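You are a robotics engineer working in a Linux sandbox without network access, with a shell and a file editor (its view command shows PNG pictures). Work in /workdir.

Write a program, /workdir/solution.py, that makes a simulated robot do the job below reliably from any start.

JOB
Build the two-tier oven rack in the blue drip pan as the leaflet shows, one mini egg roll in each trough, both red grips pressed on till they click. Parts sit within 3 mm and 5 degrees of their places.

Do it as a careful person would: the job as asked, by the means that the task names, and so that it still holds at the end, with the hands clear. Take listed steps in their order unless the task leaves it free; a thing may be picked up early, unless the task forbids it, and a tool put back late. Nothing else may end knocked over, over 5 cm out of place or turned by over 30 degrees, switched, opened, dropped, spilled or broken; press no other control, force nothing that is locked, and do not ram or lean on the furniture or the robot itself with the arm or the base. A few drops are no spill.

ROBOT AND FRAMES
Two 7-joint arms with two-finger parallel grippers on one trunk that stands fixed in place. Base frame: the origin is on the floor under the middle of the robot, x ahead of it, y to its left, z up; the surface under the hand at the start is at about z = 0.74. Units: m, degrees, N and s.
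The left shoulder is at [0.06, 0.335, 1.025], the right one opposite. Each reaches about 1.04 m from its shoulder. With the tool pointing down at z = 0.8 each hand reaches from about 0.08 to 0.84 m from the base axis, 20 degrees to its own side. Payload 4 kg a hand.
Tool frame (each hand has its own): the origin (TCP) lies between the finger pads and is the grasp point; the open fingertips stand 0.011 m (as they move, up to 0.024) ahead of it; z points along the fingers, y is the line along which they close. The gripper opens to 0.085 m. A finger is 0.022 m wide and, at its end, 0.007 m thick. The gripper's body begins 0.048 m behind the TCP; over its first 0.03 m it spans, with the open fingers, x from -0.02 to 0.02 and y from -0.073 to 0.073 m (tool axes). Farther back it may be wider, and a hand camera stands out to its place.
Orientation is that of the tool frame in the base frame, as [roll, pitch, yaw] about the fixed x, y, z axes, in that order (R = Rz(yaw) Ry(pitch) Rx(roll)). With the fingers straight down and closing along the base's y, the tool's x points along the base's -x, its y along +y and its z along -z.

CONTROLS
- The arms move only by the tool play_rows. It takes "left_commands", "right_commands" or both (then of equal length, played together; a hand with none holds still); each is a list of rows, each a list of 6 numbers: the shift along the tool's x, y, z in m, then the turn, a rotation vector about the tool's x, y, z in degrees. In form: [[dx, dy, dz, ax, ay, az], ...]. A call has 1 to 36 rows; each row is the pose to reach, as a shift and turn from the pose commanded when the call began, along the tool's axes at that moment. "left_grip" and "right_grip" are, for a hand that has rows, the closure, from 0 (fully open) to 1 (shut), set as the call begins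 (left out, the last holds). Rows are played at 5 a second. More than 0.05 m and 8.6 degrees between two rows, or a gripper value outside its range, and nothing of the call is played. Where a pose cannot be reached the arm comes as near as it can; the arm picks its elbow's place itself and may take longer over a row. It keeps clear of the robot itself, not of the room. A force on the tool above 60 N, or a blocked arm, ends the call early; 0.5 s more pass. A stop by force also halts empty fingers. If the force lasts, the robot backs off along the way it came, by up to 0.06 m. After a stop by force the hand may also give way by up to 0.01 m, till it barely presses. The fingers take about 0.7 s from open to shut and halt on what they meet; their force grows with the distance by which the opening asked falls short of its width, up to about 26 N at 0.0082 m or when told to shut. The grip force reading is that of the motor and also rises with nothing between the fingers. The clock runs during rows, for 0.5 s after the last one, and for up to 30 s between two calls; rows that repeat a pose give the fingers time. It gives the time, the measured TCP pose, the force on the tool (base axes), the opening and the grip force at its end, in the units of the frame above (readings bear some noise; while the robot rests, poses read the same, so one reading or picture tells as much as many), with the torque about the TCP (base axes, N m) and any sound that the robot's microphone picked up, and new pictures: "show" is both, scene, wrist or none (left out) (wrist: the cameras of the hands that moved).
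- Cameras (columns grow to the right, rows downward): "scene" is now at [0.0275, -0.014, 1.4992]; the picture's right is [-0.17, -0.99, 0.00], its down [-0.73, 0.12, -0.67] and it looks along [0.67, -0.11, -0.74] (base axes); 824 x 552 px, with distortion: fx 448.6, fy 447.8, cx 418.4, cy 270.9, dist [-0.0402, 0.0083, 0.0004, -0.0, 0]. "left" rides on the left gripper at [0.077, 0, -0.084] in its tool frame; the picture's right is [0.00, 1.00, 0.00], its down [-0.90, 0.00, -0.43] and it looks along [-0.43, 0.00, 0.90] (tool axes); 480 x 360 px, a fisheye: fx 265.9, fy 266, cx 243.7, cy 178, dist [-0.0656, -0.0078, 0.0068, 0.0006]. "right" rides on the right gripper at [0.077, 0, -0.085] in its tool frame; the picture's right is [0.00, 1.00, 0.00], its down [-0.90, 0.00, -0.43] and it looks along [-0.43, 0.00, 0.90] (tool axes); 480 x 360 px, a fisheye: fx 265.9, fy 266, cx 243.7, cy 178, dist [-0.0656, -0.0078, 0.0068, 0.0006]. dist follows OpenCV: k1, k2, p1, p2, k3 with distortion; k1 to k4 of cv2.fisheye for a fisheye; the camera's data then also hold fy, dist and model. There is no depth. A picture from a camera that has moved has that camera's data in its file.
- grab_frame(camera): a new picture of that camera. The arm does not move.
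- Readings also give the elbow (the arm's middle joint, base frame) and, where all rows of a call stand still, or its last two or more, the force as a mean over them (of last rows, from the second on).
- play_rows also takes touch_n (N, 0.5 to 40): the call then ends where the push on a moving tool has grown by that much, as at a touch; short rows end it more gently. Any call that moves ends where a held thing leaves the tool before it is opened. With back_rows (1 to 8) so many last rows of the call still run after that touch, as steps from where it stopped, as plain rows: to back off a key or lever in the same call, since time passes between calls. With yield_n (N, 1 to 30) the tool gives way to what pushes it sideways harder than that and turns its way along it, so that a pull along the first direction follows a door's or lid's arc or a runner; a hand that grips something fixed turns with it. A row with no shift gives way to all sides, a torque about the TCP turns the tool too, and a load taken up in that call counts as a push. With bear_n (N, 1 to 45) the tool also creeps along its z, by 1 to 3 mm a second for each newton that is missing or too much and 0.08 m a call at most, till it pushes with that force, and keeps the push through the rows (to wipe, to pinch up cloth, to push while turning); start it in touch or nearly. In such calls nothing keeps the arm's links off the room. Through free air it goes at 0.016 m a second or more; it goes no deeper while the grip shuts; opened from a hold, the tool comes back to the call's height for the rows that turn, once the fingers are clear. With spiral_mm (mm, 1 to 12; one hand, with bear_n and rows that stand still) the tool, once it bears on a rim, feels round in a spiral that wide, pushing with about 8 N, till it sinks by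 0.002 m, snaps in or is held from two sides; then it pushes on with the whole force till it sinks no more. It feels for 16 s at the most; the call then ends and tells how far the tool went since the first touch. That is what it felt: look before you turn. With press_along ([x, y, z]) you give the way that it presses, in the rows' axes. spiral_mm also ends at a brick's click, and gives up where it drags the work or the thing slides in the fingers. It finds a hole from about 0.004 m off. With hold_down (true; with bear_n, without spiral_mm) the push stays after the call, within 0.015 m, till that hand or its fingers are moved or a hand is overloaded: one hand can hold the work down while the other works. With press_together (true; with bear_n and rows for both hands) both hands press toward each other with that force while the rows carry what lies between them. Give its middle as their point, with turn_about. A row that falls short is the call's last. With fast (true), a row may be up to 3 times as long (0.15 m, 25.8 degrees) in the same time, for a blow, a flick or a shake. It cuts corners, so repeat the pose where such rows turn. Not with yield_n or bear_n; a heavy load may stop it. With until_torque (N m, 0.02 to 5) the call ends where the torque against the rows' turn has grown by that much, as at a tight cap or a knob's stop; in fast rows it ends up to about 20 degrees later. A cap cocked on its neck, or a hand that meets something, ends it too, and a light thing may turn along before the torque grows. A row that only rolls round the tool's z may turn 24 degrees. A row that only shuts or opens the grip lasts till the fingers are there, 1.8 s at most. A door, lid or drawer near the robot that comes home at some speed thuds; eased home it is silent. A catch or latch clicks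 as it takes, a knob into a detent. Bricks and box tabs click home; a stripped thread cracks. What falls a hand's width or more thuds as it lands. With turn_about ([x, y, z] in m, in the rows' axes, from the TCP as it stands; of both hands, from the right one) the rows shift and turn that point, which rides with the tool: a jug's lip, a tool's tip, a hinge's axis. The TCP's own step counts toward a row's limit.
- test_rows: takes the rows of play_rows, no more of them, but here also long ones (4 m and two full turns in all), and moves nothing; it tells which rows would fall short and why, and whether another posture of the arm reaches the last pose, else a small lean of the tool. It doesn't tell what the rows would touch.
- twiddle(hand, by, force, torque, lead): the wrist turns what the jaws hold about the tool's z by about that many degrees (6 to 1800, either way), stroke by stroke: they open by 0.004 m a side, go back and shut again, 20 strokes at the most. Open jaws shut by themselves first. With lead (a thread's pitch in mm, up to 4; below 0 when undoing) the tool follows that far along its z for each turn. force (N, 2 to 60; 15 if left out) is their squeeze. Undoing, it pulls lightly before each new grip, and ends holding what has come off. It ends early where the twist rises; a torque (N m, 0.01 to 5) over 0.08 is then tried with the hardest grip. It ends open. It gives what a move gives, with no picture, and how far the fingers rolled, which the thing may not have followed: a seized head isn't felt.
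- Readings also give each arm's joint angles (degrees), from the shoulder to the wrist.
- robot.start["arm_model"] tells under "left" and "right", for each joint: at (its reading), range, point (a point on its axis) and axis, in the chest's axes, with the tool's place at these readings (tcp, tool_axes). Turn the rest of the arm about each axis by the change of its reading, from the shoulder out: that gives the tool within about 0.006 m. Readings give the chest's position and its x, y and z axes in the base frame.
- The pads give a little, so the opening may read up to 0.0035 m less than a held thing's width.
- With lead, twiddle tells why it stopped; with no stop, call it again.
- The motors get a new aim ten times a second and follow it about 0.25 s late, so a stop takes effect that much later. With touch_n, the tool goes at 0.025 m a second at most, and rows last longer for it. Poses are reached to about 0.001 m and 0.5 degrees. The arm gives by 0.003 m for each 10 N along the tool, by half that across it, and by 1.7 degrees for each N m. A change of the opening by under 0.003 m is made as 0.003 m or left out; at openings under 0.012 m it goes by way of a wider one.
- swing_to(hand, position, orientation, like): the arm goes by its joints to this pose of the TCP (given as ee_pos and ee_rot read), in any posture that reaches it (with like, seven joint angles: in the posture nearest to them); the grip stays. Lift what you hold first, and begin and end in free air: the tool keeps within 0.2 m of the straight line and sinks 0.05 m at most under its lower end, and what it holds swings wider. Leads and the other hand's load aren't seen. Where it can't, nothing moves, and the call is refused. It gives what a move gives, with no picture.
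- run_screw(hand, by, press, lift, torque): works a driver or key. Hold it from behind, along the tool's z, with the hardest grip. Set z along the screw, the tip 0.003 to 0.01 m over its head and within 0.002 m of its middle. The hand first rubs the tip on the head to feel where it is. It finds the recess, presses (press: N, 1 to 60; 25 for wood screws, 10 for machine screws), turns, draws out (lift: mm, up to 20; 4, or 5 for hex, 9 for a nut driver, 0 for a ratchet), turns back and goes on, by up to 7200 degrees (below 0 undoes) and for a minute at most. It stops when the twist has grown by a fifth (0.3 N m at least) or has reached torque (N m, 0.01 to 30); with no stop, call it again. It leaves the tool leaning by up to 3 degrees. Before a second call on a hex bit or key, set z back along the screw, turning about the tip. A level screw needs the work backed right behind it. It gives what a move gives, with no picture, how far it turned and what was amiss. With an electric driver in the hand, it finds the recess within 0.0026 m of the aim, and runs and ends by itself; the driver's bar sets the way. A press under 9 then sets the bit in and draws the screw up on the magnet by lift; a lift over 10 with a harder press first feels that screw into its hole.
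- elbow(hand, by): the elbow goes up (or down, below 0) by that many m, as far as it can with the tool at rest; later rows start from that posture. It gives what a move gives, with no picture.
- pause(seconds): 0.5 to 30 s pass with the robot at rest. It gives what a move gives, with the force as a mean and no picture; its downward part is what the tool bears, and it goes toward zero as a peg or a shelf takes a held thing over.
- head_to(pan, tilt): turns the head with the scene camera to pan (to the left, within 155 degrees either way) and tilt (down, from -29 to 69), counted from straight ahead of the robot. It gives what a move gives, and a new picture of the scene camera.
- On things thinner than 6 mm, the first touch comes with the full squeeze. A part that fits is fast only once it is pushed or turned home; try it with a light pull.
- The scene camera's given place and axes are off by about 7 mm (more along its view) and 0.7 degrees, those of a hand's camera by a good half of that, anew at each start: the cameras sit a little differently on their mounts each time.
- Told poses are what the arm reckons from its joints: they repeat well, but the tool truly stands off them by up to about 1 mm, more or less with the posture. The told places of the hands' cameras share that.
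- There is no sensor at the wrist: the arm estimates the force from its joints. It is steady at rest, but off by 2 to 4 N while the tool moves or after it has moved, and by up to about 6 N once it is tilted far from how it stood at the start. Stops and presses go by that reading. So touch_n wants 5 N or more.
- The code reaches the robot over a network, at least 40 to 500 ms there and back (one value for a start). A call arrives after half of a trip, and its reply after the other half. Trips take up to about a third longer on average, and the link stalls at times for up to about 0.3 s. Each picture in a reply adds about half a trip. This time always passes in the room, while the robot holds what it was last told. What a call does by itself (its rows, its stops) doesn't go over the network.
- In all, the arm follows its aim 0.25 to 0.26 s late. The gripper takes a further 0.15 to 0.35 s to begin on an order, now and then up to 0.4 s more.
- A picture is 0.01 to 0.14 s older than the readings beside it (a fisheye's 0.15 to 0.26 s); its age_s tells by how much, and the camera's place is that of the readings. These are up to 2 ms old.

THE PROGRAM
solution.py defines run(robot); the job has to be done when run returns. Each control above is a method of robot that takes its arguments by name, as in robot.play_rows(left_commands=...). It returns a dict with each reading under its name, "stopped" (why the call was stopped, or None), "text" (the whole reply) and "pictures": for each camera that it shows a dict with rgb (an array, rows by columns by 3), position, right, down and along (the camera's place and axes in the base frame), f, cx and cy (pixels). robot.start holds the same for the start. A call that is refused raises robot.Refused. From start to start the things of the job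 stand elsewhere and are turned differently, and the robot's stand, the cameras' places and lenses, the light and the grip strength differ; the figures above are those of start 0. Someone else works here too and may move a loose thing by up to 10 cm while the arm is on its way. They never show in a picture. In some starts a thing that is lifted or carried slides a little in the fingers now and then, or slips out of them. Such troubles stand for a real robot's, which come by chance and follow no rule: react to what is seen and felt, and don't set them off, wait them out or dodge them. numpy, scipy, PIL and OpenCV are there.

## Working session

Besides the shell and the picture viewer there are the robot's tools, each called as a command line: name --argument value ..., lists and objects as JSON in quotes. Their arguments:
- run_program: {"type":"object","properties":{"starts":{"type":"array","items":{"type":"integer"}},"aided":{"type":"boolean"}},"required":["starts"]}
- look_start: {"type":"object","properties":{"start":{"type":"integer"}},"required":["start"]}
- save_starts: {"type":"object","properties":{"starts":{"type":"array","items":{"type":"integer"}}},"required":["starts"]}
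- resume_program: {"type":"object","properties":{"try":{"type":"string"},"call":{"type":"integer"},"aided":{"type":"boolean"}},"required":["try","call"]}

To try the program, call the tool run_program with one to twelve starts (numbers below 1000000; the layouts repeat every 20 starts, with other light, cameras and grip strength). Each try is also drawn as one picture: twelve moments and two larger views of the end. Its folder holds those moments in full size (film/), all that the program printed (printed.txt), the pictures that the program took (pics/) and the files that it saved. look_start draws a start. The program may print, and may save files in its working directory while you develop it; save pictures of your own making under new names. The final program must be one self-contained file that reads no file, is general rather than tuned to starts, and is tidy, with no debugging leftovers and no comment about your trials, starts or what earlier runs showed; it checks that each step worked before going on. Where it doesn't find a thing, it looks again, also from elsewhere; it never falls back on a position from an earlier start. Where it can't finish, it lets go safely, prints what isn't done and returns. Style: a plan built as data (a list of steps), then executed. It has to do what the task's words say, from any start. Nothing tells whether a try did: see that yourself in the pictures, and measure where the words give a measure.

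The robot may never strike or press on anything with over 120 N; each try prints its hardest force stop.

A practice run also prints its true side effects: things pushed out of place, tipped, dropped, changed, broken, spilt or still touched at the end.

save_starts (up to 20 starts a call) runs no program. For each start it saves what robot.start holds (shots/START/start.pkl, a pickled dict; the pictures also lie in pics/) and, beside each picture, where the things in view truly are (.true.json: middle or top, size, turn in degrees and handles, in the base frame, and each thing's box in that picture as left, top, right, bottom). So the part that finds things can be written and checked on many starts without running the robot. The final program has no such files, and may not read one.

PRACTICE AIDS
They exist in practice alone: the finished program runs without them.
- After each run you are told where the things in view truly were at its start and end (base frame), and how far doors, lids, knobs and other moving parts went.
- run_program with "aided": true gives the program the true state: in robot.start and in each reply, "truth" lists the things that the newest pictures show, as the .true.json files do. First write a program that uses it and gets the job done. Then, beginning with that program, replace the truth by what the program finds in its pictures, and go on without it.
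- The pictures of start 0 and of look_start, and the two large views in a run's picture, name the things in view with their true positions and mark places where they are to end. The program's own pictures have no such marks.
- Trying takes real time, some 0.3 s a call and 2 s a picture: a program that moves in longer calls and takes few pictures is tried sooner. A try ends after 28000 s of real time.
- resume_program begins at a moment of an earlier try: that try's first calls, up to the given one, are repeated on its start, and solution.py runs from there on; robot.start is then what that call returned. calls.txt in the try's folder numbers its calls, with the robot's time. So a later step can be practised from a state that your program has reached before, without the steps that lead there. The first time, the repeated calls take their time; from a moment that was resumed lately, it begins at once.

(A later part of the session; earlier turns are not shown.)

```bash
cd /workdir && cp -r src src_c9 && ./mk.sh final && cat src/a_geometry.py src/b_shapes.py
```

```text
"""Builds the two-tier egg roll rack in its drip pan with the right arm and that hand's camera.

Parts are found by matching their outlines to the camera's pictures. Every step of PLAN looks at its
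part, chooses a grasp that suits both ends of the move, seats the part by touch and looks at the result.
"""
from collections import Counter
from contextlib import suppress
from dataclasses import dataclass, replace
from functools import cache
from itertools import product, takewhile
from operator import itemgetter

import cv2
import numpy as np
from numpy.linalg import inv, norm
from scipy.linalg import block_diag
from scipy.spatial.transform import Rotation

MM = 1e-3
TABLE = 0.74
X, Y, Z = np.eye(3)


class Trouble(Exception):
    """Something did not go as planned; the step starts over from a fresh look."""


# ---------------------------------------------------------------- poses (4 x 4 matrices)

def moved(offset):
    pose = np.eye(4)
    pose[:3, 3] = offset
    return pose


def turned(axes, degrees):
    pose = np.eye(4)
    pose[:3, :3] = Rotation.from_euler(axes, degrees, degrees=True).as_matrix()
    return pose


def nudged(twist):
    """The pose of a shift in m followed by a rotation vector in degrees."""
    pose = moved(twist[:3])
    pose[:3, :3] = Rotation.from_rotvec(twist[3:6], degrees=True).as_matrix()
    return pose


def twist_of(pose):
    return np.r_[pose[:3, 3], Rotation.from_matrix(pose[:3, :3]).as_rotvec(degrees=True)]


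def carried(pose, points):
    return points @ pose[:3, :3].T + pose[:3, 3]


def raised(pose, height):
    return moved(height * Z) @ pose


def backed(tool, distance):
    return tool @ moved(-distance * Z)


def apart(a, b):
    """Distance in m and angle in degrees between two poses."""
    twist = twist_of(inv(a) @ b)
    return norm(twist[:3]), norm(twist[3:])


def close(a, b, distance, angle):
    return all(np.less(apart(a, b), (distance, angle)))


def near_angle(angle, middle):
    return (angle - middle + 180) % 360 - 180 + middle


def beyond(value, low, high, scale):
    """A cost that is zero between low and high and reaches one at scale outside them."""
    return (np.maximum(0, np.maximum(low - value, value - high)) / scale) ** 2


# ---------------------------------------------------------------- shapes (convex pieces, given in mm)

def box(xs, ys, zs):
    return np.array(list(product(xs, ys, zs))) * MM


def rings(x, y, *levels):
    """Upright circles about (x, y), one for each (z, radius)."""
    angles = np.radians(np.arange(0, 360, 18))
    return np.array([(x + r * np.cos(a), y + r * np.sin(a), z) for z, r in levels for a in angles]) * MM


def rounded(half_x, half_y, radius, z):
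    angles = np.radians([0, 22, 45, 68, 90])
    return np.array([(sx * (half_x - radius + radius * np.cos(a)), sy * (half_y - radius + radius * np.sin(a)), z)
                     for sx, sy, a in product((1, -1), (1, -1), angles)]) * MM


def wire(corners, radius):
    """One piece for each straight stretch of a bent wire."""
    corners = np.array(corners, float)
    pieces = []
    for start, end in zip(corners, corners[1:]):
        section = Rotation.align_vectors([end - start], [Z])[0].apply(rings(0, 0, (0, radius))[::2])
        pieces.append(np.vstack([section + start * MM, section + end * MM]))
    return pieces


SOCKETS = [(100, 58), (-100, 58), (-100, -58), (100, -58)]


def rack_bars(levels, inner=0):
    sides = [box((-100, 100), (y - 1.6, y + 1.6), levels) for y in (-58, 58)]
    return sides + [box((x - 1.6, x + 1.6), (np.sign(y) * inner, y), levels) for x, y in SOCKETS]


def rack_wires(radius, low, high):
    xs = [-100, *range(-88, 89, 22), 100]
    return [piece for y in (-25, 25)
            for piece in wire([(x, y, low if x % 44 == 22 else high) for x in xs], radius)]


def rack_body():
    sockets = [rings(x, y, (0, 8.7), (25.5, 8.7)) for x, y in SOCKETS]
    return sockets + rack_bars((15, 23.3)) + rack_wires(1.6, 6.5, 22)


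def rack_handles():
    loop = [(-15.6, 23), (-15.6, 40.6), (-12.6, 43.6), (12.6, 43.6), (15.6, 40.6), (15.6, 23)]
    return [piece for x in (-100, 100) for piece in wire([(x, y, z) for y, z in loop], 1.6)]


def socket_rims():
    return [np.array([(x + r * np.cos(a), y + r * np.sin(a), 25.3) for r in (4.4, 8.7)
                      for a in np.radians(start + np.array([0, 20, 40]))]) * MM
            for x, y in SOCKETS for start in range(0, 360, 40)]


def rack_tabs(levels):
    return [box((x - 1.6, x + 1.6), (-12, 12), levels) for x in (-100, 100)]


def fingertip(gap):
    """How far the fingertips stand ahead of the TCP at this opening."""
    return 0.011 + 0.935 * (np.sqrt(0.05715 ** 2 - (gap / 2 - 0.0049) ** 2) - 0.04304)


def finger_pieces(gap):
    half, tip = gap / 2 / MM, fingertip(gap) / MM
    links = [[(11, 0, 7.5, tip), (11, 0, 7.5, tip - 38)],
             [(7, 6, 10, tip - 9), (7, 6, 14, tip - 42)],
             [(16, 1, 14, tip - 41), (20, 7 - half, 24 - half, -92)],
             [(14, 12, 31, tip - 45), (14, 12, 33, tip - 56), (14, 30 - half, 70 - half, -78)]]
    return [np.vstack([box((-x, x), (side * (half + inner), side * (half + outer)), (z,))
                       for x, inner, outer, z in link]) for side in (1, -1) for link in links]


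PALM = box((-28, 28), (-40, 40), (-64, -90))
BODY = np.vstack([PALM, rings(0, 0, *[(z, 46) for z in (-100, -130, -180, -240, -310)])[::2],
                  box((66, 88), (-13, 0, 13), (-80, -90)), box((76, 99), (-13, 0, 13), (-101, -112)),
                  box((65, 88), (-46, -23, 0, 23, 46), (-138, -178))])

# Each shade is high on its part and low on whatever the part may lie on.
WOOD = np.array([190.0, 148.0, 99.0])


def blueness(r, g, b):
    return b - r


def blackness(r, g, b):
    return np.minimum(np.minimum(r, g), b) - 1.5 * np.maximum(np.maximum(r, g), b)


def paleness(r, g, b):
    return -abs(r - b)


def greyness(r, g, b):
    return 2 * (b - 0.52 * r)


def redness(r, g, b):
    return r + b - 2 * g


def creaminess(r, g, b):
    return 3 * np.minimum(g - 0.78 * r, g - b)


@dataclass(frozen=True)
class Hold:
    """One way to take a part: the jaws close along axis, their tips depth past point."""
    axis: tuple
    width: float
    opening: float
    depth: float
    point: tuple = (0, 0, 0)
    slant: float = 0.37      # how steeply the axis may rise


def round_about(axis, first, angles):
    return [tuple(turned(axis, angle)[:3, :3] @ first) for angle in angles]


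@dataclass(frozen=True, eq=False)
class Shape:
    name: str
    count: int
    shade: callable
    solid: list              # pieces that fill the part
    rests: list              # poses in which it may be laid out, above the table
    holds: list = ()
    falls: list = ()         # further poses in which it may lie after a fall
    faces: list = None       # pieces that show its shade, where the rest only mirrors the room
    glossy: list = ()        # pieces that blur the edge of a face behind which they show
    contrast: float = 0.0    # how much a step in brightness, up or down, counts as its edge
    tone: float = -np.inf    # the least shade inside its outline, where others share that outline
    turns: bool = True       # whether its outline shows how it is turned
    rounding: float = 0.001
    standoff: float = 0.055  # how far the hand stays back to look at it


# A rack is built by both wires at its middle; one that has fallen may be taken by any two of its long members.
RACK_HOLDS = [Hold(tuple(Y), 0.054, 0.066, 0.014, (0, 0, 0.022))] + [
    Hold(tuple(Y), width, width + 0.012, 0.009, (x, y, 0.022), 0.7)
    for x, (y, width) in product((0, -0.044, 0.044), ((0, 0.054), (-0.0415, 0.0365), (0.0415, 0.0365)))]
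HANDLE_HOLDS = [Hold(tuple(X), 0.0032, 0.016, 0.008, (x, 0, 0.042)) for x in (-0.1, 0.1)]
FLAT, ON_END = turned('y', 90), turned('x', 90)

PAN = Shape('drip pan', 1, blueness,
            [box((-115, 115), (y - 1, y + 1), (0, 17)) for y in (-73, 73)]
            + [box((x - 1, x + 1), (-73, 73), (0, 17)) for x in (-115, 115)], [np.eye(4)],
            faces=[rounded(115.7, 74, 12.5, 17)], glossy=[np.vstack([rounded(115.7, 74, 12.5, z) for z in (1, 17)])])
LOWER = Shape('lower rack', 1, blackness, rack_body() + rack_handles(), [np.eye(4)], RACK_HOLDS, standoff=0.11)
LOWER_ON_BLUE = replace(LOWER, shade=paleness, contrast=1.5,
                        faces=socket_rims() + rack_bars((23,)) + rack_handles() + rack_wires(1.4, 6.8, 22.3))
UPPER = Shape('upper rack', 1, greyness, rack_body() + rack_tabs((23, 43)), [np.eye(4)], RACK_HOLDS, standoff=0.1,
              faces=[rings(x, y, (25.3, 8.9)) for x, y in SOCKETS] + rack_bars((22.8,), inner=12)
              + rack_wires(1.1, 7.3, 22.7) + rack_tabs((42.8,)))
ROLL = Shape('egg roll', 8, creaminess,
             [rings(0, 0, *[(side * z, r) for side in (1, -1)
                            for z, r in ((36, 12.9), (41.4, 11.2), (43.8, 7.4))])[:, ::-1]],
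             [moved(0.017 * Z)],
             [Hold(axis, 0.025, 0.032, 0.007) for axis in round_about('x', Y, (-20, -15, -11, -7, 7, 11, 15, 20))],
             contrast=1.5, tone=0.035, rounding=0.012)
LEG = Shape('leg', 4, greyness, [rings(0, 0, (-23, 7.5), (23, 7.5)), rings(0, 0, (-37, 3.5), (37, 3.5))],
            [moved(0.043 * Z)],
            [Hold(axis, 0.015, 0.03, 0.01, (0, 0, 0.005)) for axis in round_about('z', Y, range(0, 180, 10))],
            falls=[moved(0.008 * Z) @ FLAT], faces=[rings(0, 0, (23, 7.5)), rings(0, 0, (36.5, 3))],
            contrast=2.0, turns=False, rounding=0.003)
LEG_LYING = replace(LEG, shade=paleness, contrast=1.0, faces=None, turns=True)
GRIP = Shape('red grip', 2, redness,
             [np.vstack([rounded(4 + 4 * np.cos(a), 18 + 4 * np.cos(a), 4 * np.cos(a), side * (10 + 4 * np.sin(a)))
                         for side in (1, -1) for a in np.radians([0, 30, 60, 90])])],
             [moved(0.008 * Z) @ FLAT, moved(0.014 * Z), moved(0.022 * Z) @ ON_END],
             [Hold(tuple(axis), width, opening, depth, slant=0.7) for axis, width, opening, depth in
              ((X, 0.016, 0.03, 0.006), (Y, 0.044, 0.056, 0.005), (Z, 0.028, 0.04, 0.005))],
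             rounding=0.004)
FRAMES = (PAN, LOWER, UPPER)


@dataclass(eq=False)
class Part:
    shape: Shape
    local: np.ndarray        # its pose on its base or, while it is loose, in the robot's frame
    base: 'Part' = None      # what it has been built on to
    snags: int = 0           # how often it has been tried

    @property
    def pose(self):
        return self.base.pose @ self.local if self.base else self.local

    @pose.setter
    def pose(self, pose):
        self.local = inv(self.base.pose) @ pose if self.base else pose

    @property
    def place(self):
        return self.pose[:3, 3]

    @property
    def looks(self):
        if self.shape is LEG and abs(self.pose[2, 2]) < 0.8:
            return LEG_LYING
        return LOWER_ON_BLUE if self.shape is LOWER and self.place[2] > TABLE + 0.002 else self.shape

    @property
    def rest(self):
        """The pose, of those that it can have on the table, that is nearest to how it lies."""
        flips = [turned('xz', angles) for angles in product((0, 180), repeat=2)]
        return max((rest @ flip for rest, flip in product(self.shape.rests, flips)),
                   key=lambda rest: rest[2, :3] @ self.pose[2, :3])

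    @property
    def perched(self):
        """Whether it has come to rest on other things."""
        return self.place[2] - self.rest[2, 3] > TABLE + 0.007 or self.rest[2, :3] @ self.pose[2, :3] < 0.985

    @property
    def bottom(self):
        return carried(self.pose, np.vstack(self.shape.solid))[:, 2].min()
```

```bash
cd /workdir && cat src/d_arm.py src/e_bench.py
```

```text
# ---------------------------------------------------------------- reach and clearance
# A stance is [x, y, z, tilt about x, tilt about y, heading]: the camera's side of the hand faces heading.

SHOULDER = np.array([0.06, -0.335, 1.025])
UPPER_ARM, FOREARM, HAND = 0.421, 0.314, 0.309
EASY_HEADING = -155          # the middle of the last joint's travel
EASY_JOINTS = [0, 25, 0, 80, 0, 75, 0]
HOME = (0.47, -0.3, 1.02, 0, 0, -120)
DOWN = turned('y', 180)
CAMERA = np.array([0.077, 0, -0.085])
SIGHT = np.array([-0.31, 0, 0.95])   # a ray of the camera that passes well clear of the fingers


def stance_of(tool, heading=EASY_HEADING):
    quaternion = Rotation.from_matrix((tool @ DOWN)[:3, :3]).as_quat()
    heading = near_angle(2 * np.degrees(np.arctan2(*quaternion[2:])), heading)
    return np.r_[twist_of(tool @ DOWN @ turned('z', -heading))[:5], heading]


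def tool_at(stance):
    return nudged(np.r_[stance[:5], 0]) @ turned('z', stance[5]) @ DOWN


def stances_between(corners, stride):
    stances = []
    for start, end in zip(corners, corners[1:]):
        count = int(max(norm((end - start)[:3]) / stride, (norm((end - start)[3:5]) + abs(end - start)[5]) / 7.5)) + 1
        stances += [*np.linspace(start, end, count + 1)[1:], end]
    return stances


def strain(tool):
    """A cost that grows as this pose takes the arm's joints toward their ends; huge beyond them."""
    arm = tool[:3, 3] - HAND * tool[:3, 2] - SHOULDER
    span, overhead = norm(arm), norm(arm - UPPER_ARM * Z)
    if not 0.272 < span < 0.722:
        return 100 + beyond(span, 0.272, 0.722, 0.01)
    arm /= span
    along = (span ** 2 + FOREARM ** 2 - UPPER_ARM ** 2) / (2 * span * FOREARM)
    side = np.array([-arm[1], arm[0], 0]) / np.hypot(arm[0], arm[1])
    up = (Z - arm[2] * arm) / np.hypot(arm[0], arm[1])
    forearm, across = np.array([[along, -np.sqrt(1 - along ** 2)], [np.sqrt(1 - along ** 2), along]]) @ (arm, up)
    bend = np.degrees(np.arccos(np.clip(forearm @ tool[:3, 2], -1, 1)))
    roll = abs(np.degrees(np.arctan2(side @ tool[:3, 2], -across @ tool[:3, 2])))
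    turn = near_angle(np.degrees(np.arctan2(-tool[0, 1], tool[1, 1])) - EASY_HEADING, 0)
    return (beyond(span, 0.33, 0.68, 0.03) + beyond(overhead, 0.35, np.inf, 0.04) + beyond(bend, 25, 100, 10)
            + beyond(roll, 0, 55, 20) + beyond(turn, -120, 130, 35)
            + 100 * (bend > 115 or roll > 95 or abs(turn) > 172))


@cache
def finger_points(gap):
    return np.vstack([np.linspace(piece[:4], piece[-4:], 5).reshape(-1, 3) for piece in finger_pieces(gap)])


@cache
def blocks(shape):
    """Middles and half sizes of the boxes round a shape's pieces, and points spread over them."""
    low, high = (np.array([end(piece, axis=0) for piece in shape.solid]) for end in (np.min, np.max))
    points = np.array(list(product(*np.linspace(low.min(axis=0), high.max(axis=0), 5).T)))
    return (low + high) / 2, (high - low) / 2, points


def crowding(points, parts, margin):
    """A cost for each part that these points come nearer to than margin."""
    cost = 0
    for part in parts:
        middles, halves, spread = blocks(part.shape)
        local = carried(inv(part.pose), points)
        local = local[((local > spread[0] - margin) & (local < spread[-1] + margin)).all(axis=1)]
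        if len(local):
            out = abs(local[:, None] - middles) - halves + part.shape.rounding
            gap = (norm(np.maximum(out, 0), axis=2) + np.minimum(out.max(axis=2), 0)).min() - part.shape.rounding
            cost += min(beyond(gap, margin, np.inf, margin / 2), 30)
    return cost


# ---------------------------------------------------------------- the arm

class Arm:
    def __init__(self, robot):
        self.robot, self.reading = robot, robot.start
        picture = robot.start['pictures']['right']
        axes = Rotation.from_matrix(np.c_[picture['right'], picture['down'], picture['along']])
        self.lens = Lens(inv(self.tool) @ nudged(np.r_[picture['position'], axes.as_rotvec(degrees=True)]))
        self.aim, self.heard, self.fell_short = self.tool, '', False

    def pose_of(self, side):
        return moved(self.reading[side + '_ee_pos']) @ turned('xyz', self.reading[side + '_ee_rot'])

    @property
    def tool(self):
        return self.pose_of('right')

    @property
    def stance(self):
        return stance_of(self.aim, EASY_HEADING + self.reading['right_joint angles'][6])

    @property
    def gap(self):
        return self.reading['right_finger_gap']

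    @property
    def squeeze(self):
        return self.reading['right_gripper_force']

    @property
    def cramped(self):
        """Whether the arm has drifted into a posture in which its joints run out."""
        joints = self.reading['right_joint angles']
        return self.fell_short or abs(joints[0]) > 150 or joints[1] < -10 or joints[5] < 0

    def play(self, rows, side='right', **options):
        """Plays the rows and tells whether a touch ended them."""
        try:
            self.reading = self.robot.play_rows(**{side + '_commands': np.array(rows, float).tolist()}, **options)
        except self.robot.Refused as refusal:
            raise Trouble(f'a move was refused: {refusal}')
        self.heard += ''.join(line for line in self.reading['text'].splitlines() if line.startswith('heard'))
        stopped = self.reading['stopped']
        if side == 'right':
            self.aim = self.aim @ nudged(rows[-1])
        if stopped or not close(self.aim, self.tool, 0.0015, 0.8):
            self.aim = self.tool
        if stopped and 'spiral_mm' not in options and 'as much as was asked' not in stopped:
            raise Trouble(stopped)
        return bool(stopped)

    def follow(self, corners, stride=0.04, **options):
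        """Goes through these stances in straight stretches; tells whether a touch stopped it."""
        tools = [tool_at(stance) for stance in stances_between([self.stance, *corners], stride)]
        while tools:
            rows = [twist_of(inv(self.aim) @ tool) for tool in tools[:36]]
            rows = list(takewhile(lambda row: norm(row[3:]) < 165, rows))
            if self.play(rows, **options):
                return True
            reached, tools = tools[len(rows) - 1], tools[len(rows):]
            if tools and not close(self.aim, reached, 0.005, 1):
                self.settle(reached)
        return False

    def glide(self, *tools, **options):
        return self.follow([stance_of(tool, self.stance[5]) for tool in tools], **options)

    def settle(self, tool, stride=0.04):
        """Goes straight to this pose, and makes up for what it falls short."""
        for _ in range(3):
            if not close(self.aim, tool, 0.0002, 0.1):
                self.glide(tool, stride=stride)
        if not close(self.tool, tool, 0.004, 3):
            self.fell_short = True
            raise Trouble('the arm did not get there')

    def trim(self, tool):
        """Makes up, on the level, for the little by which the joints have stopped short of this pose."""
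        miss = (tool - self.tool)[:3, 3] * (1, 1, 0)
        if 0.0004 < norm(miss) < 0.002:
            self.glide(moved(miss) @ self.aim)

    def swing(self, side, tool):
        """Swings to this pose by the joints, into the posture that leaves them the most room."""
        angles = Rotation.from_matrix(tool[:3, :3]).as_euler('xyz', degrees=True)
        with suppress(self.robot.Refused):
            self.reading = self.robot.swing_to(hand=side, position=tool[:3, 3].tolist(), orientation=angles.tolist(),
                                               like=EASY_JOINTS)
        self.aim = self.tool

    def go_home(self):
        self.fell_short = False
        self.glide(raised(self.aim, max(0, HOME[2] - self.aim[2, 3])))
        self.swing('right', tool_at(HOME))

    def touch(self, *tools, force, stride=0.002):
        return self.glide(*tools, stride=stride, touch_n=force)

    def feel_to(self, tool):
        start = self.aim
        if self.touch(tool, force=14, stride=0.005):
            self.glide(start)
            raise Trouble('something is in the way')
        self.settle(tool)

    def bear(self, force, rows, **options):
        """Pushes straight down with this force."""
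        self.play(np.zeros((rows, 6)), bear_n=force, press_along=(-self.tool[2, :3]).tolist(), **options)

    def open_to(self, gap):
        self.play(np.zeros((1, 6)), right_grip=closure(gap))

    def look(self):
        self.play(np.zeros((1, 6)), show='wrist')
        return View(self.reading['pictures']['right'], self.tool, self.gap, self.lens)

    def park_left(self, place):
        """Takes the left hand level out of the right one's way."""
        tool = self.pose_of('left')
        shift = tool[:3, :3].T @ np.r_[place - tool[:2, 3], 0]
        self.play(np.linspace(np.zeros(6), np.r_[shift, 0, 0, 0], int(norm(shift) / 0.04) + 2)[1:], side='left')
        if norm(self.pose_of('left')[:2, 3] - place) > 0.08:
            raise Trouble('the left hand is in the way')


def closure(gap):
    return float(np.clip(1 - gap / 0.0852, 0, 1))


# ---------------------------------------------------------------- what the robot knows of the table

def obstacle(xs, ys, zs, rounding=0.001):
    return Shape('obstacle', 0, None, [box(xs, ys, zs)], [], rounding=rounding)


TRUNK = Part(obstacle((-200, 130), (-200, 200), (0, 1700), 0.05), np.eye(4))
TABLE_TOP = Part(obstacle((0, 1200), (-1000, 1000), (-100, 0)), moved(TABLE * Z))
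LEAFLET = obstacle((0, 200), (-330, 330), (0, 310))
SUPPORTS = {ROLL: obstacle((-72, 72), (-38, 38), (-17, -5)), LEG: obstacle((-25, 25), (-25, 25), (-43, -23), 0.008)}

SURVEYS = [[(-0.1, 0.3, -90), (-0.1, 0.1, -90), (-0.12, -0.1, -90), (-0.03, -0.3, -90), (-0.15, -0.15, -180),
            (-0.1, 0.2, -180)],
           [(-0.05, 0.38, -210), (-0.2, 0.05, -150), (0, 0, -180), (-0.2, -0.35, -150), (0.1, -0.33, -150)]
           ]                             # from the pan's middle, and heading
CALIBRATION = [(-60, 15, 0.3), (-60, -10, 0.19), (-150, 30, 0.2), (-150, -20, 0.24), (-240, -10, 0.19),
               (-240, 15, 0.3)]          # heading, lean and distance
ALL_ROUND = [(-60, 10), (-120, 35), (-180, 0), (-240, 15)]   # heading and lean
PERCHES = (-0.002, 0.01, 0.022, 0.036, 0.06, 0.08, 0.1)      # how far above its rest a fallen part may lie
LANES = (None, 0.03, 0.13)                                   # detours, this far in front of the pan's middle
ROLL_SHIFTS = (-0.024, -0.016, -0.008, 0.008, 0.016, 0.024)  # along its axis, where its long sides still fit
FALLEN = np.array([0.01, 0.01, 0.01, 12, 12, 10])


def lying(shift, turn):
    """The slack of a part whose height and level are set by what it rests on."""
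    return np.array([shift, shift, 0, 0, 0, turn])


def convincing(found, share=0.6):
    return found.share > share and found.witnesses > 0


def overlap(part, other):
    """Whether the part would take up room that the other one has."""
    middle = carried(part.pose, np.vstack(part.shape.solid)).mean(axis=0, keepdims=True)
    if PAN in (part.shape, other.shape):
        return False
    if part.shape in FRAMES and other.shape in FRAMES:
        return norm(part.place - other.place) < 0.02
    if part.shape in FRAMES or other.shape in FRAMES and part.looks is not LEG:
        return False
    return norm(part.place - other.place) < 0.014 or crowding(middle, [other], 0.006) > 1


def facing(pose, direction):
    """Of a part's two like ends, the pose with its x axis toward direction."""
    return pose if pose[:3, 0] @ direction >= 0 else pose @ turned('z', 180)


def wood_gains(views):
    """Colour gains that bring the table top to the colour WOOD."""
    r, g, b = np.vstack([view.picture['rgb'][~view.blind] for view in views]).T.astype(float)
    wood = (r > g) & (g > 1.15 * b) & (r > 1.6 * b) & (r > 60)
    return WOOD / np.median([r[wood], g[wood], b[wood]], axis=1)


class Bench:
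    """The parts as last seen, and the moves and looks that keep clear of them."""

    def __init__(self, robot):
        self.arm = Arm(robot)
        self.parts, self.fixtures = [], [TRUNK]
        self.held = self.in_hand = None
        self.middle = np.array([0.58, -0.18, TABLE])
        self.as_laid_out = True
        self.lost_at = {}
        self.mirages = []        # where a part seemed to be but did not show from close by

    def one(self, shape):
        return next(part for part in self.parts if part.shape is shape)

    def loose(self, shape):
        return [part for part in self.parts if part.shape is shape and not part.base and part is not self.held]

    def missing(self, shape):
        return shape.count - sum(part.shape is shape for part in self.parts)

    def in_pan(self, part):
        return (abs(carried(inv(self.one(PAN).pose), part.place)[:2]) < (0.12, 0.08)).all()

    def others(self, *skipped):
        return [part for part in self.parts + self.fixtures if part not in (self.held, *skipped)]

    def bulk(self, gap):
        """Points that stand for the hand and its load, in the tool's frame."""
        load = [carried(self.in_hand, blocks(self.held.shape)[2])] if self.held else []
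        return np.vstack([finger_points(round(gap, 3)), BODY, *load])

    def travel(self, tool, gap=None):
        """Goes up, across and down to this pose, as low as is clear; a load is not carried far over the food."""
        if self.arm.cramped:
            self.arm.go_home()
        start, end = self.arm.stance, stance_of(tool)
        points, others = self.bulk(max(self.arm.gap, gap or 0)), [*self.others(), TABLE_TOP]
        best, lowest = (np.inf, None), max(start[2], end[2])
        for height, lane in product(lowest + np.arange(0, 0.2, 0.015), LANES):
            cost = 15 * (height - lowest) + 0.4 * bool(lane)
            if cost > best[0]:
                continue
            across = [np.r_[stance[:2], height, stance[3:]] for stance in (start, end)]
            if lane:
                across[1:1] = [np.r_[self.middle[0] - lane, stance[1:]] for stance in across]
            tools = [tool_at(stance) for stance in stances_between([across[0], *across], 0.025)]
            cost += sum(crowding(carried(t, points), others, 0.016) + 3 * (strain(t) > 100) for t in tools)
            if self.held and self.held.shape in (LEG, GRIP):
                cost += 0.25 * sum((abs(t[:3, 3] - self.middle)[:2] < (0.08, 0.09)).all() for t in tools)
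            best = min(best, (cost, across), key=itemgetter(0))
        tight = crowding(carried(tool, points), others, 0.016) > 1
        self.arm.follow(best[1] if tight else [*best[1], end], **({'right_grip': closure(gap)} if gap else {}))
        (self.arm.feel_to if tight else self.arm.settle)(tool)

    def look(self):
        view = self.arm.look()
        if self.held:
            self.held.pose = view.tool @ self.in_hand
            view.blind |= view.cover(self.held.shape.solid, self.held.pose, 5)
        return view

    def look_as(self, wish, point, distance):
        """Looks at a point from the side that suits wish(heading, lean, sight), as reach and room allow."""
        def option(angles):
            turn = turned('ZY', angles) @ DOWN
            tool = moved(point - carried(turn, CAMERA + distance * SIGHT)) @ turn
            near = crowding(carried(tool, self.bulk(self.arm.gap)), [*self.others(), TABLE_TOP], 0.02)
            return wish(*angles, turn[:3, :3] @ SIGHT) + strain(tool) + near, tool

        cost, tool = min(map(option, product(range(-300, 1, 15), range(-30, 51, 10))), key=itemgetter(0))
        if cost < 100:
            self.travel(tool)
        return self.look()

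    def look_at(self, point, distance, heading, lean=15):
        return self.look_as(lambda h, l, _: ((h - heading) / 40) ** 2 + ((l - lean) / 25) ** 2, point, distance)

    def look_round(self, point, distance):
        return [self.look_at(point, distance, heading, lean) for heading, lean in ALL_ROUND]

    def covers(self, part):
        return [other for other in self.parts if other not in (part, self.held)
                and other.place[2] > part.place[2] - 0.002 and norm(other.place - part.place) < 0.25]

    def sight(self, part, views, slack):
        shifts = np.outer(ROLL_SHIFTS, part.pose[:3, 0]) if part.shape is ROLL else ()
        return best_match(views, part.looks, part.pose, shifts, slack=slack, covers=self.covers(part))

    def seen(self, part, views, slack):
        """Corrects the part's pose from the views, if it shows there."""
        found = self.sight(part, views, slack)
        if there := convincing(found, 0.75 if part.shape is PAN else 0.6):
            part.pose = found.pose
        return there

    def relocate(self, part, view, slack):
        """Corrects the part's pose from the view or from another one; where it doesn't show, it is lost."""
        if part.base:
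            self.seen(self.one(PAN), [view], slack)
        if self.seen(part, [view], slack):
            return
        if self.seen(part, [self.look_at(part.place, 0.24, self.arm.stance[5] + 30)], slack):
            self.travel(view.tool)
            return
        if part.base or part.shape is PAN:
            self.follow_pan()
        else:
            self.lose(part)
        raise Trouble(f'the {part.shape.name} is not where it was')

    def lose(self, part):
        self.parts.remove(part)
        self.lost_at[part.shape] = np.r_[part.place[:2], TABLE]

    def vacant(self, part):
        return not any(overlap(part, other) for other in self.others(part, *self.fixtures))

    def genuine(self, part, views):
        """Whether the part is more than a second sighting of known ones."""
        twins = [other for other in self.others(part) if other.shape is part.shape]
        return self.vacant(part) and stands_out(views, part, twins)

    def sightings(self, shape, views):
        """Every match of the shape that several views bear out."""
        rests, lifts, slack = shape.rests, (0,), lying(0.01, 10)
        if not self.as_laid_out and shape is not PAN:
            rests, lifts, slack = [*rests, *shape.falls], PERCHES, FALLEN
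        for rest, lift in product(rests, lifts):
            start = Part(shape, raised(rest, TABLE + lift))
            poses = list(likely_poses(views, start.looks, start.pose, 3 * shape.count + 2))
            if shape in FRAMES and lift > 0:
                poses += [likely_tilt(views, start.looks, pose) for pose in poses[:3]]
            for pose in poses:
                part = Part(shape, pose)
                if not self.vacant(part):
                    continue
                found = match(views, part.looks, pose, slack, [other for other in self.covers(part) if other.base])
                if found.share > 0.75 and found.witnesses > 1:
                    yield found

    def search(self, shape, views):
        """Drops the loose parts of this shape that the views belie; adds and returns those that they show."""
        def merit(found):
            return found.share - 0.2 * sum(norm(found.pose[:3, 3] - spot) < 0.015 for spot in self.mirages)

        for part in self.loose(shape):
            if sum(view.shows(part.place) for view in views) > 1 and not self.seen(part, views, lying(0.002, 2)):
                self.parts.remove(part)
        known = len(self.parts)
        if self.missing(shape):
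            for found in sorted(self.sightings(shape, views), key=merit, reverse=True):
                part = Part(shape, facing(found.pose, -Y) if shape in FRAMES else found.pose)
                if self.missing(shape) and self.genuine(part, views):
                    self.parts.append(part)
        return self.parts[known:]

    def sweeps(self, lost=None):
        """Sets of views, taken as they are asked for: round the spot where a part was lost, then of the whole table."""
        if lost in self.lost_at:
            yield self.look_round(self.lost_at.pop(lost), 0.33 if lost in FRAMES else 0.27)
        views = []
        for spots in SURVEYS:
            views += [self.look_at(self.middle + (x, y, 0), 0.36, heading) for x, y, heading in spots]
            self.arm.lens.gains = wood_gains(views)
            yield views

    def survey(self, shapes):
        for views in self.sweeps():
            for shape in shapes:
                self.search(shape, views)
            if not any(map(self.missing, shapes)):
                return
        unseen = [shape.name for shape in shapes if not self.loose(shape)]
        if unseen:
            raise Trouble('found no ' + ' and no '.join(unseen))

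    def confirm(self, part):
        """Measures a newly found part from close by, or drops it as a mirage; returns the views."""
        views = self.look_round(part.place, 0.23 if part.shape in FRAMES else 0.17)
        spot, slack = part.place, lying(0.01, 10) if part.shape is PAN else FALLEN
        if not (self.seen(part, views, slack) and self.genuine(part, views)):
            self.parts.remove(part)
            self.mirages.append(spot)
        return views

    def find(self, shape):
        """Looks for the missing parts of this shape."""
        for views in self.sweeps(shape):
            for _ in range(3):
                near = [view for part in self.search(shape, views) for view in self.confirm(part)]
                if not self.missing(shape):
                    return
                if not near:
                    break
                views = views[:6] + near
        if not self.loose(shape):
            raise Trouble(f'found no {shape.name}')

    def follow_pan(self):
        """Finds the pan anew and takes what is built in it along."""
        pan = self.one(PAN)
        self.lose(pan)
        try:
            self.find(PAN)
            pan.pose = facing(self.one(PAN).pose, pan.pose[:3, 0])
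        finally:
            self.parts = [pan, *[part for part in self.parts if part.shape is not PAN]]

    def calibrate(self):
        """Learns the camera's true place on the hand from views round the lower rack."""
        rack = self.one(LOWER)
        views = [self.look_at(rack.place + 0.02 * Z, distance, heading, lean)
                 for heading, lean, distance in CALIBRATION]
        found = match(views, LOWER, rack.pose, lying(0.01, 5), spans=(14, 10, 8, 6, 4, 3, 2, 2))
        if found.share < 0.85:
            raise Trouble('the views of the lower rack do not agree')
        self.arm.lens.mount = self.arm.lens.mount @ found.lens_offset
        self.arm.lens.slack = np.zeros(6)
        rack.pose = found.pose
```

run_program --starts '[59,60,61]'

```text
start 59: the program ran to its end; ended at 1055 s after 447 calls; force stops 0; side effects: none; picture: runs/051_start59/film.png
truly, at the start (base frame, m): blue drip pan middle [0.652, -0.171, 0.749], turned -85.0 degrees; black lower rack middle [0.619, -0.448, 0.763], turned -100.0 degrees; silver upper rack middle [0.843, -0.492, 0.762], turned 1.0 degrees; rack leg middle [0.528, -0.08, 0.783], turned -90.0 degrees; rack leg middle [0.528, -0.119, 0.783], turned -90.0 degrees; rack leg middle [0.528, -0.159, 0.783], turned -90.0 degrees; rack leg middle [0.527, -0.199, 0.783], turned -90.0 degrees; mini egg roll middle [0.523, 0.187, 0.757], turned -6.0 degrees; mini egg roll middle [0.517, 0.135, 0.757], turned -6.0 degrees; mini egg roll middle [0.511, 0.083, 0.757], turned -6.0 degrees; mini egg roll middle [0.505, 0.032, 0.757], turned -6.0 degrees; mini egg roll middle [0.642, 0.173, 0.757], turned -6.0 degrees; mini egg roll middle [0.636, 0.122, 0.757], turned -6.0 degrees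; mini egg roll middle [0.63, 0.07, 0.757], turned -6.0 degrees; mini egg roll middle [0.625, 0.018, 0.757], turned -6.0 degrees; red grip middle [0.525, -0.278, 0.748], turned -143.0 degrees
truly, at the end (base frame, m): blue drip pan middle [0.652, -0.171, 0.749], turned -85.0 degrees; black lower rack middle [0.651, -0.171, 0.767], turned -85.0 degrees; silver upper rack middle [0.651, -0.171, 0.838], turned 95.0 degrees; rack leg middle [0.602, -0.276, 0.793], turned -85.0 degrees; rack leg middle [0.585, -0.076, 0.793], turned -85.0 degrees; rack leg middle [0.7, -0.066, 0.793], turned -85.0 degrees; rack leg middle [0.718, -0.265, 0.793], turned -85.0 degrees; mini egg roll middle [0.645, -0.105, 0.841], turned 5.0 degrees; mini egg roll middle [0.652, -0.194, 0.769], turned 5.0 degrees; mini egg roll middle [0.648, -0.15, 0.769], turned 5.0 degrees; mini egg roll middle [0.645, -0.106, 0.769], turned 5.0 degrees; mini egg roll middle [0.649, -0.149, 0.841], turned 5.0 degrees; mini egg roll middle [0.656, -0.237, 0.841], turned -175.0 degrees; mini egg roll middle [0.652, -0.193, 0.841], turned 5.0 degrees; mini egg roll middle [0.658, -0.237, 0.769], turned 5.0 degrees; red grip middle [0.66, -0.271, 0.858], turned -85.0 degrees
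done: find the parts
done: lower rack into the pan
done: centre the lower rack
done: egg roll into the lower trough at -66 mm
done: egg roll into the lower trough at -22 mm
done: egg roll into the lower trough at 22 mm
done: egg roll into the lower trough at 66 mm
done: leg into the socket at 100, 58 mm
done: leg into the socket at -100, 58 mm
done: leg into the socket at -100, -58 mm
done: leg into the socket at 100, -58 mm
done: check the lower tier
done: centre the lower tier
done: upper rack on to the legs
done: red grip on to the tab at -100 mm
done: red grip on to the tab at 100 mm
done: egg roll into the upper trough at -66 mm
egg roll into the upper trough at 66 mm: the fingers did not close on the egg roll
done: egg roll into the upper trough at 66 mm
done: egg roll into the upper trough at -22 mm
done: egg roll into the upper trough at 22 mm
done: check the upper tier

start 60: the program ran to its end; ended at 813 s after 381 calls; force stops 0; side effects: none; picture: runs/051_start60/film.png
truly, at the start (base frame, m): blue drip pan middle [0.626, -0.146, 0.749], turned -76.0 degrees; black lower rack middle [0.457, -0.426, 0.763], turned -94.0 degrees; silver upper rack middle [0.653, -0.443, 0.762], turned -95.0 degrees; rack leg middle [0.479, -0.093, 0.783], turned -99.0 degrees; rack leg middle [0.473, -0.132, 0.783], turned -99.0 degrees; rack leg middle [0.466, -0.172, 0.783], turned -99.0 degrees; rack leg middle [0.459, -0.211, 0.783], turned -99.0 degrees; mini egg roll middle [0.518, 0.224, 0.757], turned 7.0 degrees; mini egg roll middle [0.524, 0.172, 0.757], turned 7.0 degrees; mini egg roll middle [0.53, 0.121, 0.757], turned 7.0 degrees; mini egg roll middle [0.536, 0.069, 0.757], turned 7.0 degrees; mini egg roll middle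 [0.637, 0.238, 0.757], turned 7.0 degrees; mini egg roll middle [0.643, 0.186, 0.757], turned 7.0 degrees; mini egg roll middle [0.649, 0.134, 0.757], turned 7.0 degrees; mini egg roll middle [0.655, 0.083, 0.757], turned 7.0 degrees; red grip middle [0.39, -0.178, 0.748], turned 45.0 degrees
truly, at the end (base frame, m): blue drip pan middle [0.626, -0.146, 0.749], turned -76.0 degrees; black lower rack middle [0.626, -0.146, 0.767], turned -76.0 degrees; silver upper rack middle [0.626, -0.146, 0.838], turned -76.0 degrees; rack leg middle [0.594, -0.257, 0.793], turned -96.0 degrees; rack leg middle [0.546, -0.062, 0.793], turned -96.0 degrees; rack leg middle [0.659, -0.035, 0.793], turned -96.0 degrees; rack leg middle [0.706, -0.229, 0.793], turned -96.0 degrees; mini egg roll middle [0.642, -0.21, 0.769], turned 14.0 degrees; mini egg roll middle [0.632, -0.168, 0.769], turned 14.0 degrees; mini egg roll middle [0.621, -0.125, 0.769], turned 14.0 degrees; mini egg roll middle [0.61, -0.082, 0.769], turned 14.0 degrees; mini egg roll middle [0.632, -0.168, 0.841], turned 14.0 degrees; mini egg roll middle [0.622, -0.125, 0.841], turned 14.0 degrees; mini egg roll middle [0.642, -0.211, 0.841], turned 14.0 degrees; mini egg roll middle [0.611, -0.083, 0.841], turned 14.0 degrees; red grip middle [0.603, -0.049, 0.858], turned -76.0 degrees
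done: find the parts
done: lower rack into the pan
done: centre the lower rack
done: egg roll into the lower trough at -66 mm
done: egg roll into the lower trough at -22 mm
done: egg roll into the lower trough at 22 mm
done: egg roll into the lower trough at 66 mm
done: leg into the socket at 100, 58 mm
done: leg into the socket at -100, 58 mm
done: leg into the socket at -100, -58 mm
done: leg into the socket at 100, -58 mm
done: check the lower tier
done: centre the lower tier
done: upper rack on to the legs
done: red grip on to the tab at -100 mm
done: red grip on to the tab at 100 mm
done: egg roll into the upper trough at -66 mm
done: egg roll into the upper trough at 66 mm
done: egg roll into the upper trough at -22 mm
done: egg roll into the upper trough at 22 mm
done: check the upper tier

start 61: the program ran to its end; ended at 925 s after 369 calls; force stops 0; side effects: none; picture: runs/051_start61/film.png
truly, at the start (base frame, m): blue drip pan middle [0.633, -0.178, 0.749], turned -99.0 degrees; black lower rack middle [0.463, -0.472, 0.763], turned -85.0 degrees; silver upper rack middle [0.702, -0.498, 0.762], turned -1.0 degrees; rack leg middle [0.482, -0.081, 0.783], turned -86.0 degrees; rack leg middle [0.485, -0.121, 0.783], turned -86.0 degrees; rack leg middle [0.487, -0.161, 0.783], turned -86.0 degrees; rack leg middle [0.49, -0.201, 0.783], turned -86.0 degrees; mini egg roll middle [0.446, 0.166, 0.757], turned -1.0 degrees; mini egg roll middle [0.445, 0.114, 0.757], turned -1.0 degrees; mini egg roll middle [0.445, 0.062, 0.757], turned -1.0 degrees; mini egg roll middle [0.444, 0.01, 0.757], turned -1.0 degrees; mini egg roll middle [0.566, 0.164, 0.757], turned -1.0 degrees; mini egg roll middle [0.565, 0.112, 0.757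], turned -1.0 degrees; mini egg roll middle [0.565, 0.06, 0.757], turned -1.0 degrees; mini egg roll middle [0.564, 0.008, 0.757], turned -1.0 degrees; red grip middle [0.409, -0.196, 0.748], turned 124.0 degrees
truly, at the end (base frame, m): blue drip pan middle [0.633, -0.178, 0.749], turned -99.0 degrees; black lower rack middle [0.632, -0.177, 0.767], turned -99.0 degrees; silver upper rack middle [0.702, -0.498, 0.762], turned -1.0 degrees; rack leg middle [0.537, -0.147, 0.748], turned -154.0 degrees; rack leg middle [0.59, -0.069, 0.793], turned -85.0 degrees; rack leg middle [0.705, -0.087, 0.793], turned -85.0 degrees; rack leg middle [0.675, -0.285, 0.793], turned -85.0 degrees; mini egg roll middle [0.446, 0.166, 0.757], turned -1.0 degrees; mini egg roll middle [0.628, -0.2, 0.769], turned -9.0 degrees; mini egg roll middle [0.636, -0.156, 0.769], turned -9.0 degrees; mini egg roll middle [0.642, -0.113, 0.769], turned -9.0 degrees; mini egg roll middle [0.566, 0.164, 0.757], turned -1.0 degrees; mini egg roll middle [0.565, 0.112, 0.757], turned -1.0 degrees; mini egg roll middle [0.565, 0.06, 0.757], turned -1.0 degrees; mini egg roll middle [0.623, -0.243, 0.769], turned -9.0 degrees; red grip middle [0.409, -0.196, 0.748], turned 124.0 degrees
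done: find the parts
lower rack into the pan: the lower rack has moved
lower rack into the pan: stopped in row 1 (right hand): the held thing left the tool; the commanded pose is now the measured one
lower rack into the pan: the lower rack has slipped out of the hand
done: lower rack into the pan
done: centre the lower rack
done: egg roll into the lower trough at -66 mm
done: egg roll into the lower trough at -22 mm
done: egg roll into the lower trough at 22 mm
done: egg roll into the lower trough at 66 mm
done: leg into the socket at 100, 58 mm
done: leg into the socket at -100, 58 mm
done: leg into the socket at -100, -58 mm
leg into the socket at 100, -58 mm: stopped in row 6 (right hand): the held thing left the tool; the commanded pose is now the measured one
leg into the socket at 100, -58 mm: the leg has slipped out of the hand
leg into the socket at 100, -58 mm: the fingers did not close on the leg
leg into the socket at 100, -58 mm: the leg is not where it was
leg into the socket at 100, -58 mm: the fingers did not close on the leg
leg into the socket at 100, -58 mm: the fingers did not close on the leg
leg into the socket at 100, -58 mm: the fingers did not close on the leg
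leg into the socket at 100, -58 mm: the fingers did not close on the leg
not done: leg into the socket at 100, -58 mm; check the lower tier; centre the lower tier; upper rack on to the legs; red grip on to the tab at -100 mm; red grip on to the tab at 100 mm; egg roll into the upper trough at -66 mm; egg roll into the upper trough at 66 mm; egg roll into the upper trough at -22 mm; egg roll into the upper trough at 22 mm; check the upper tier
```

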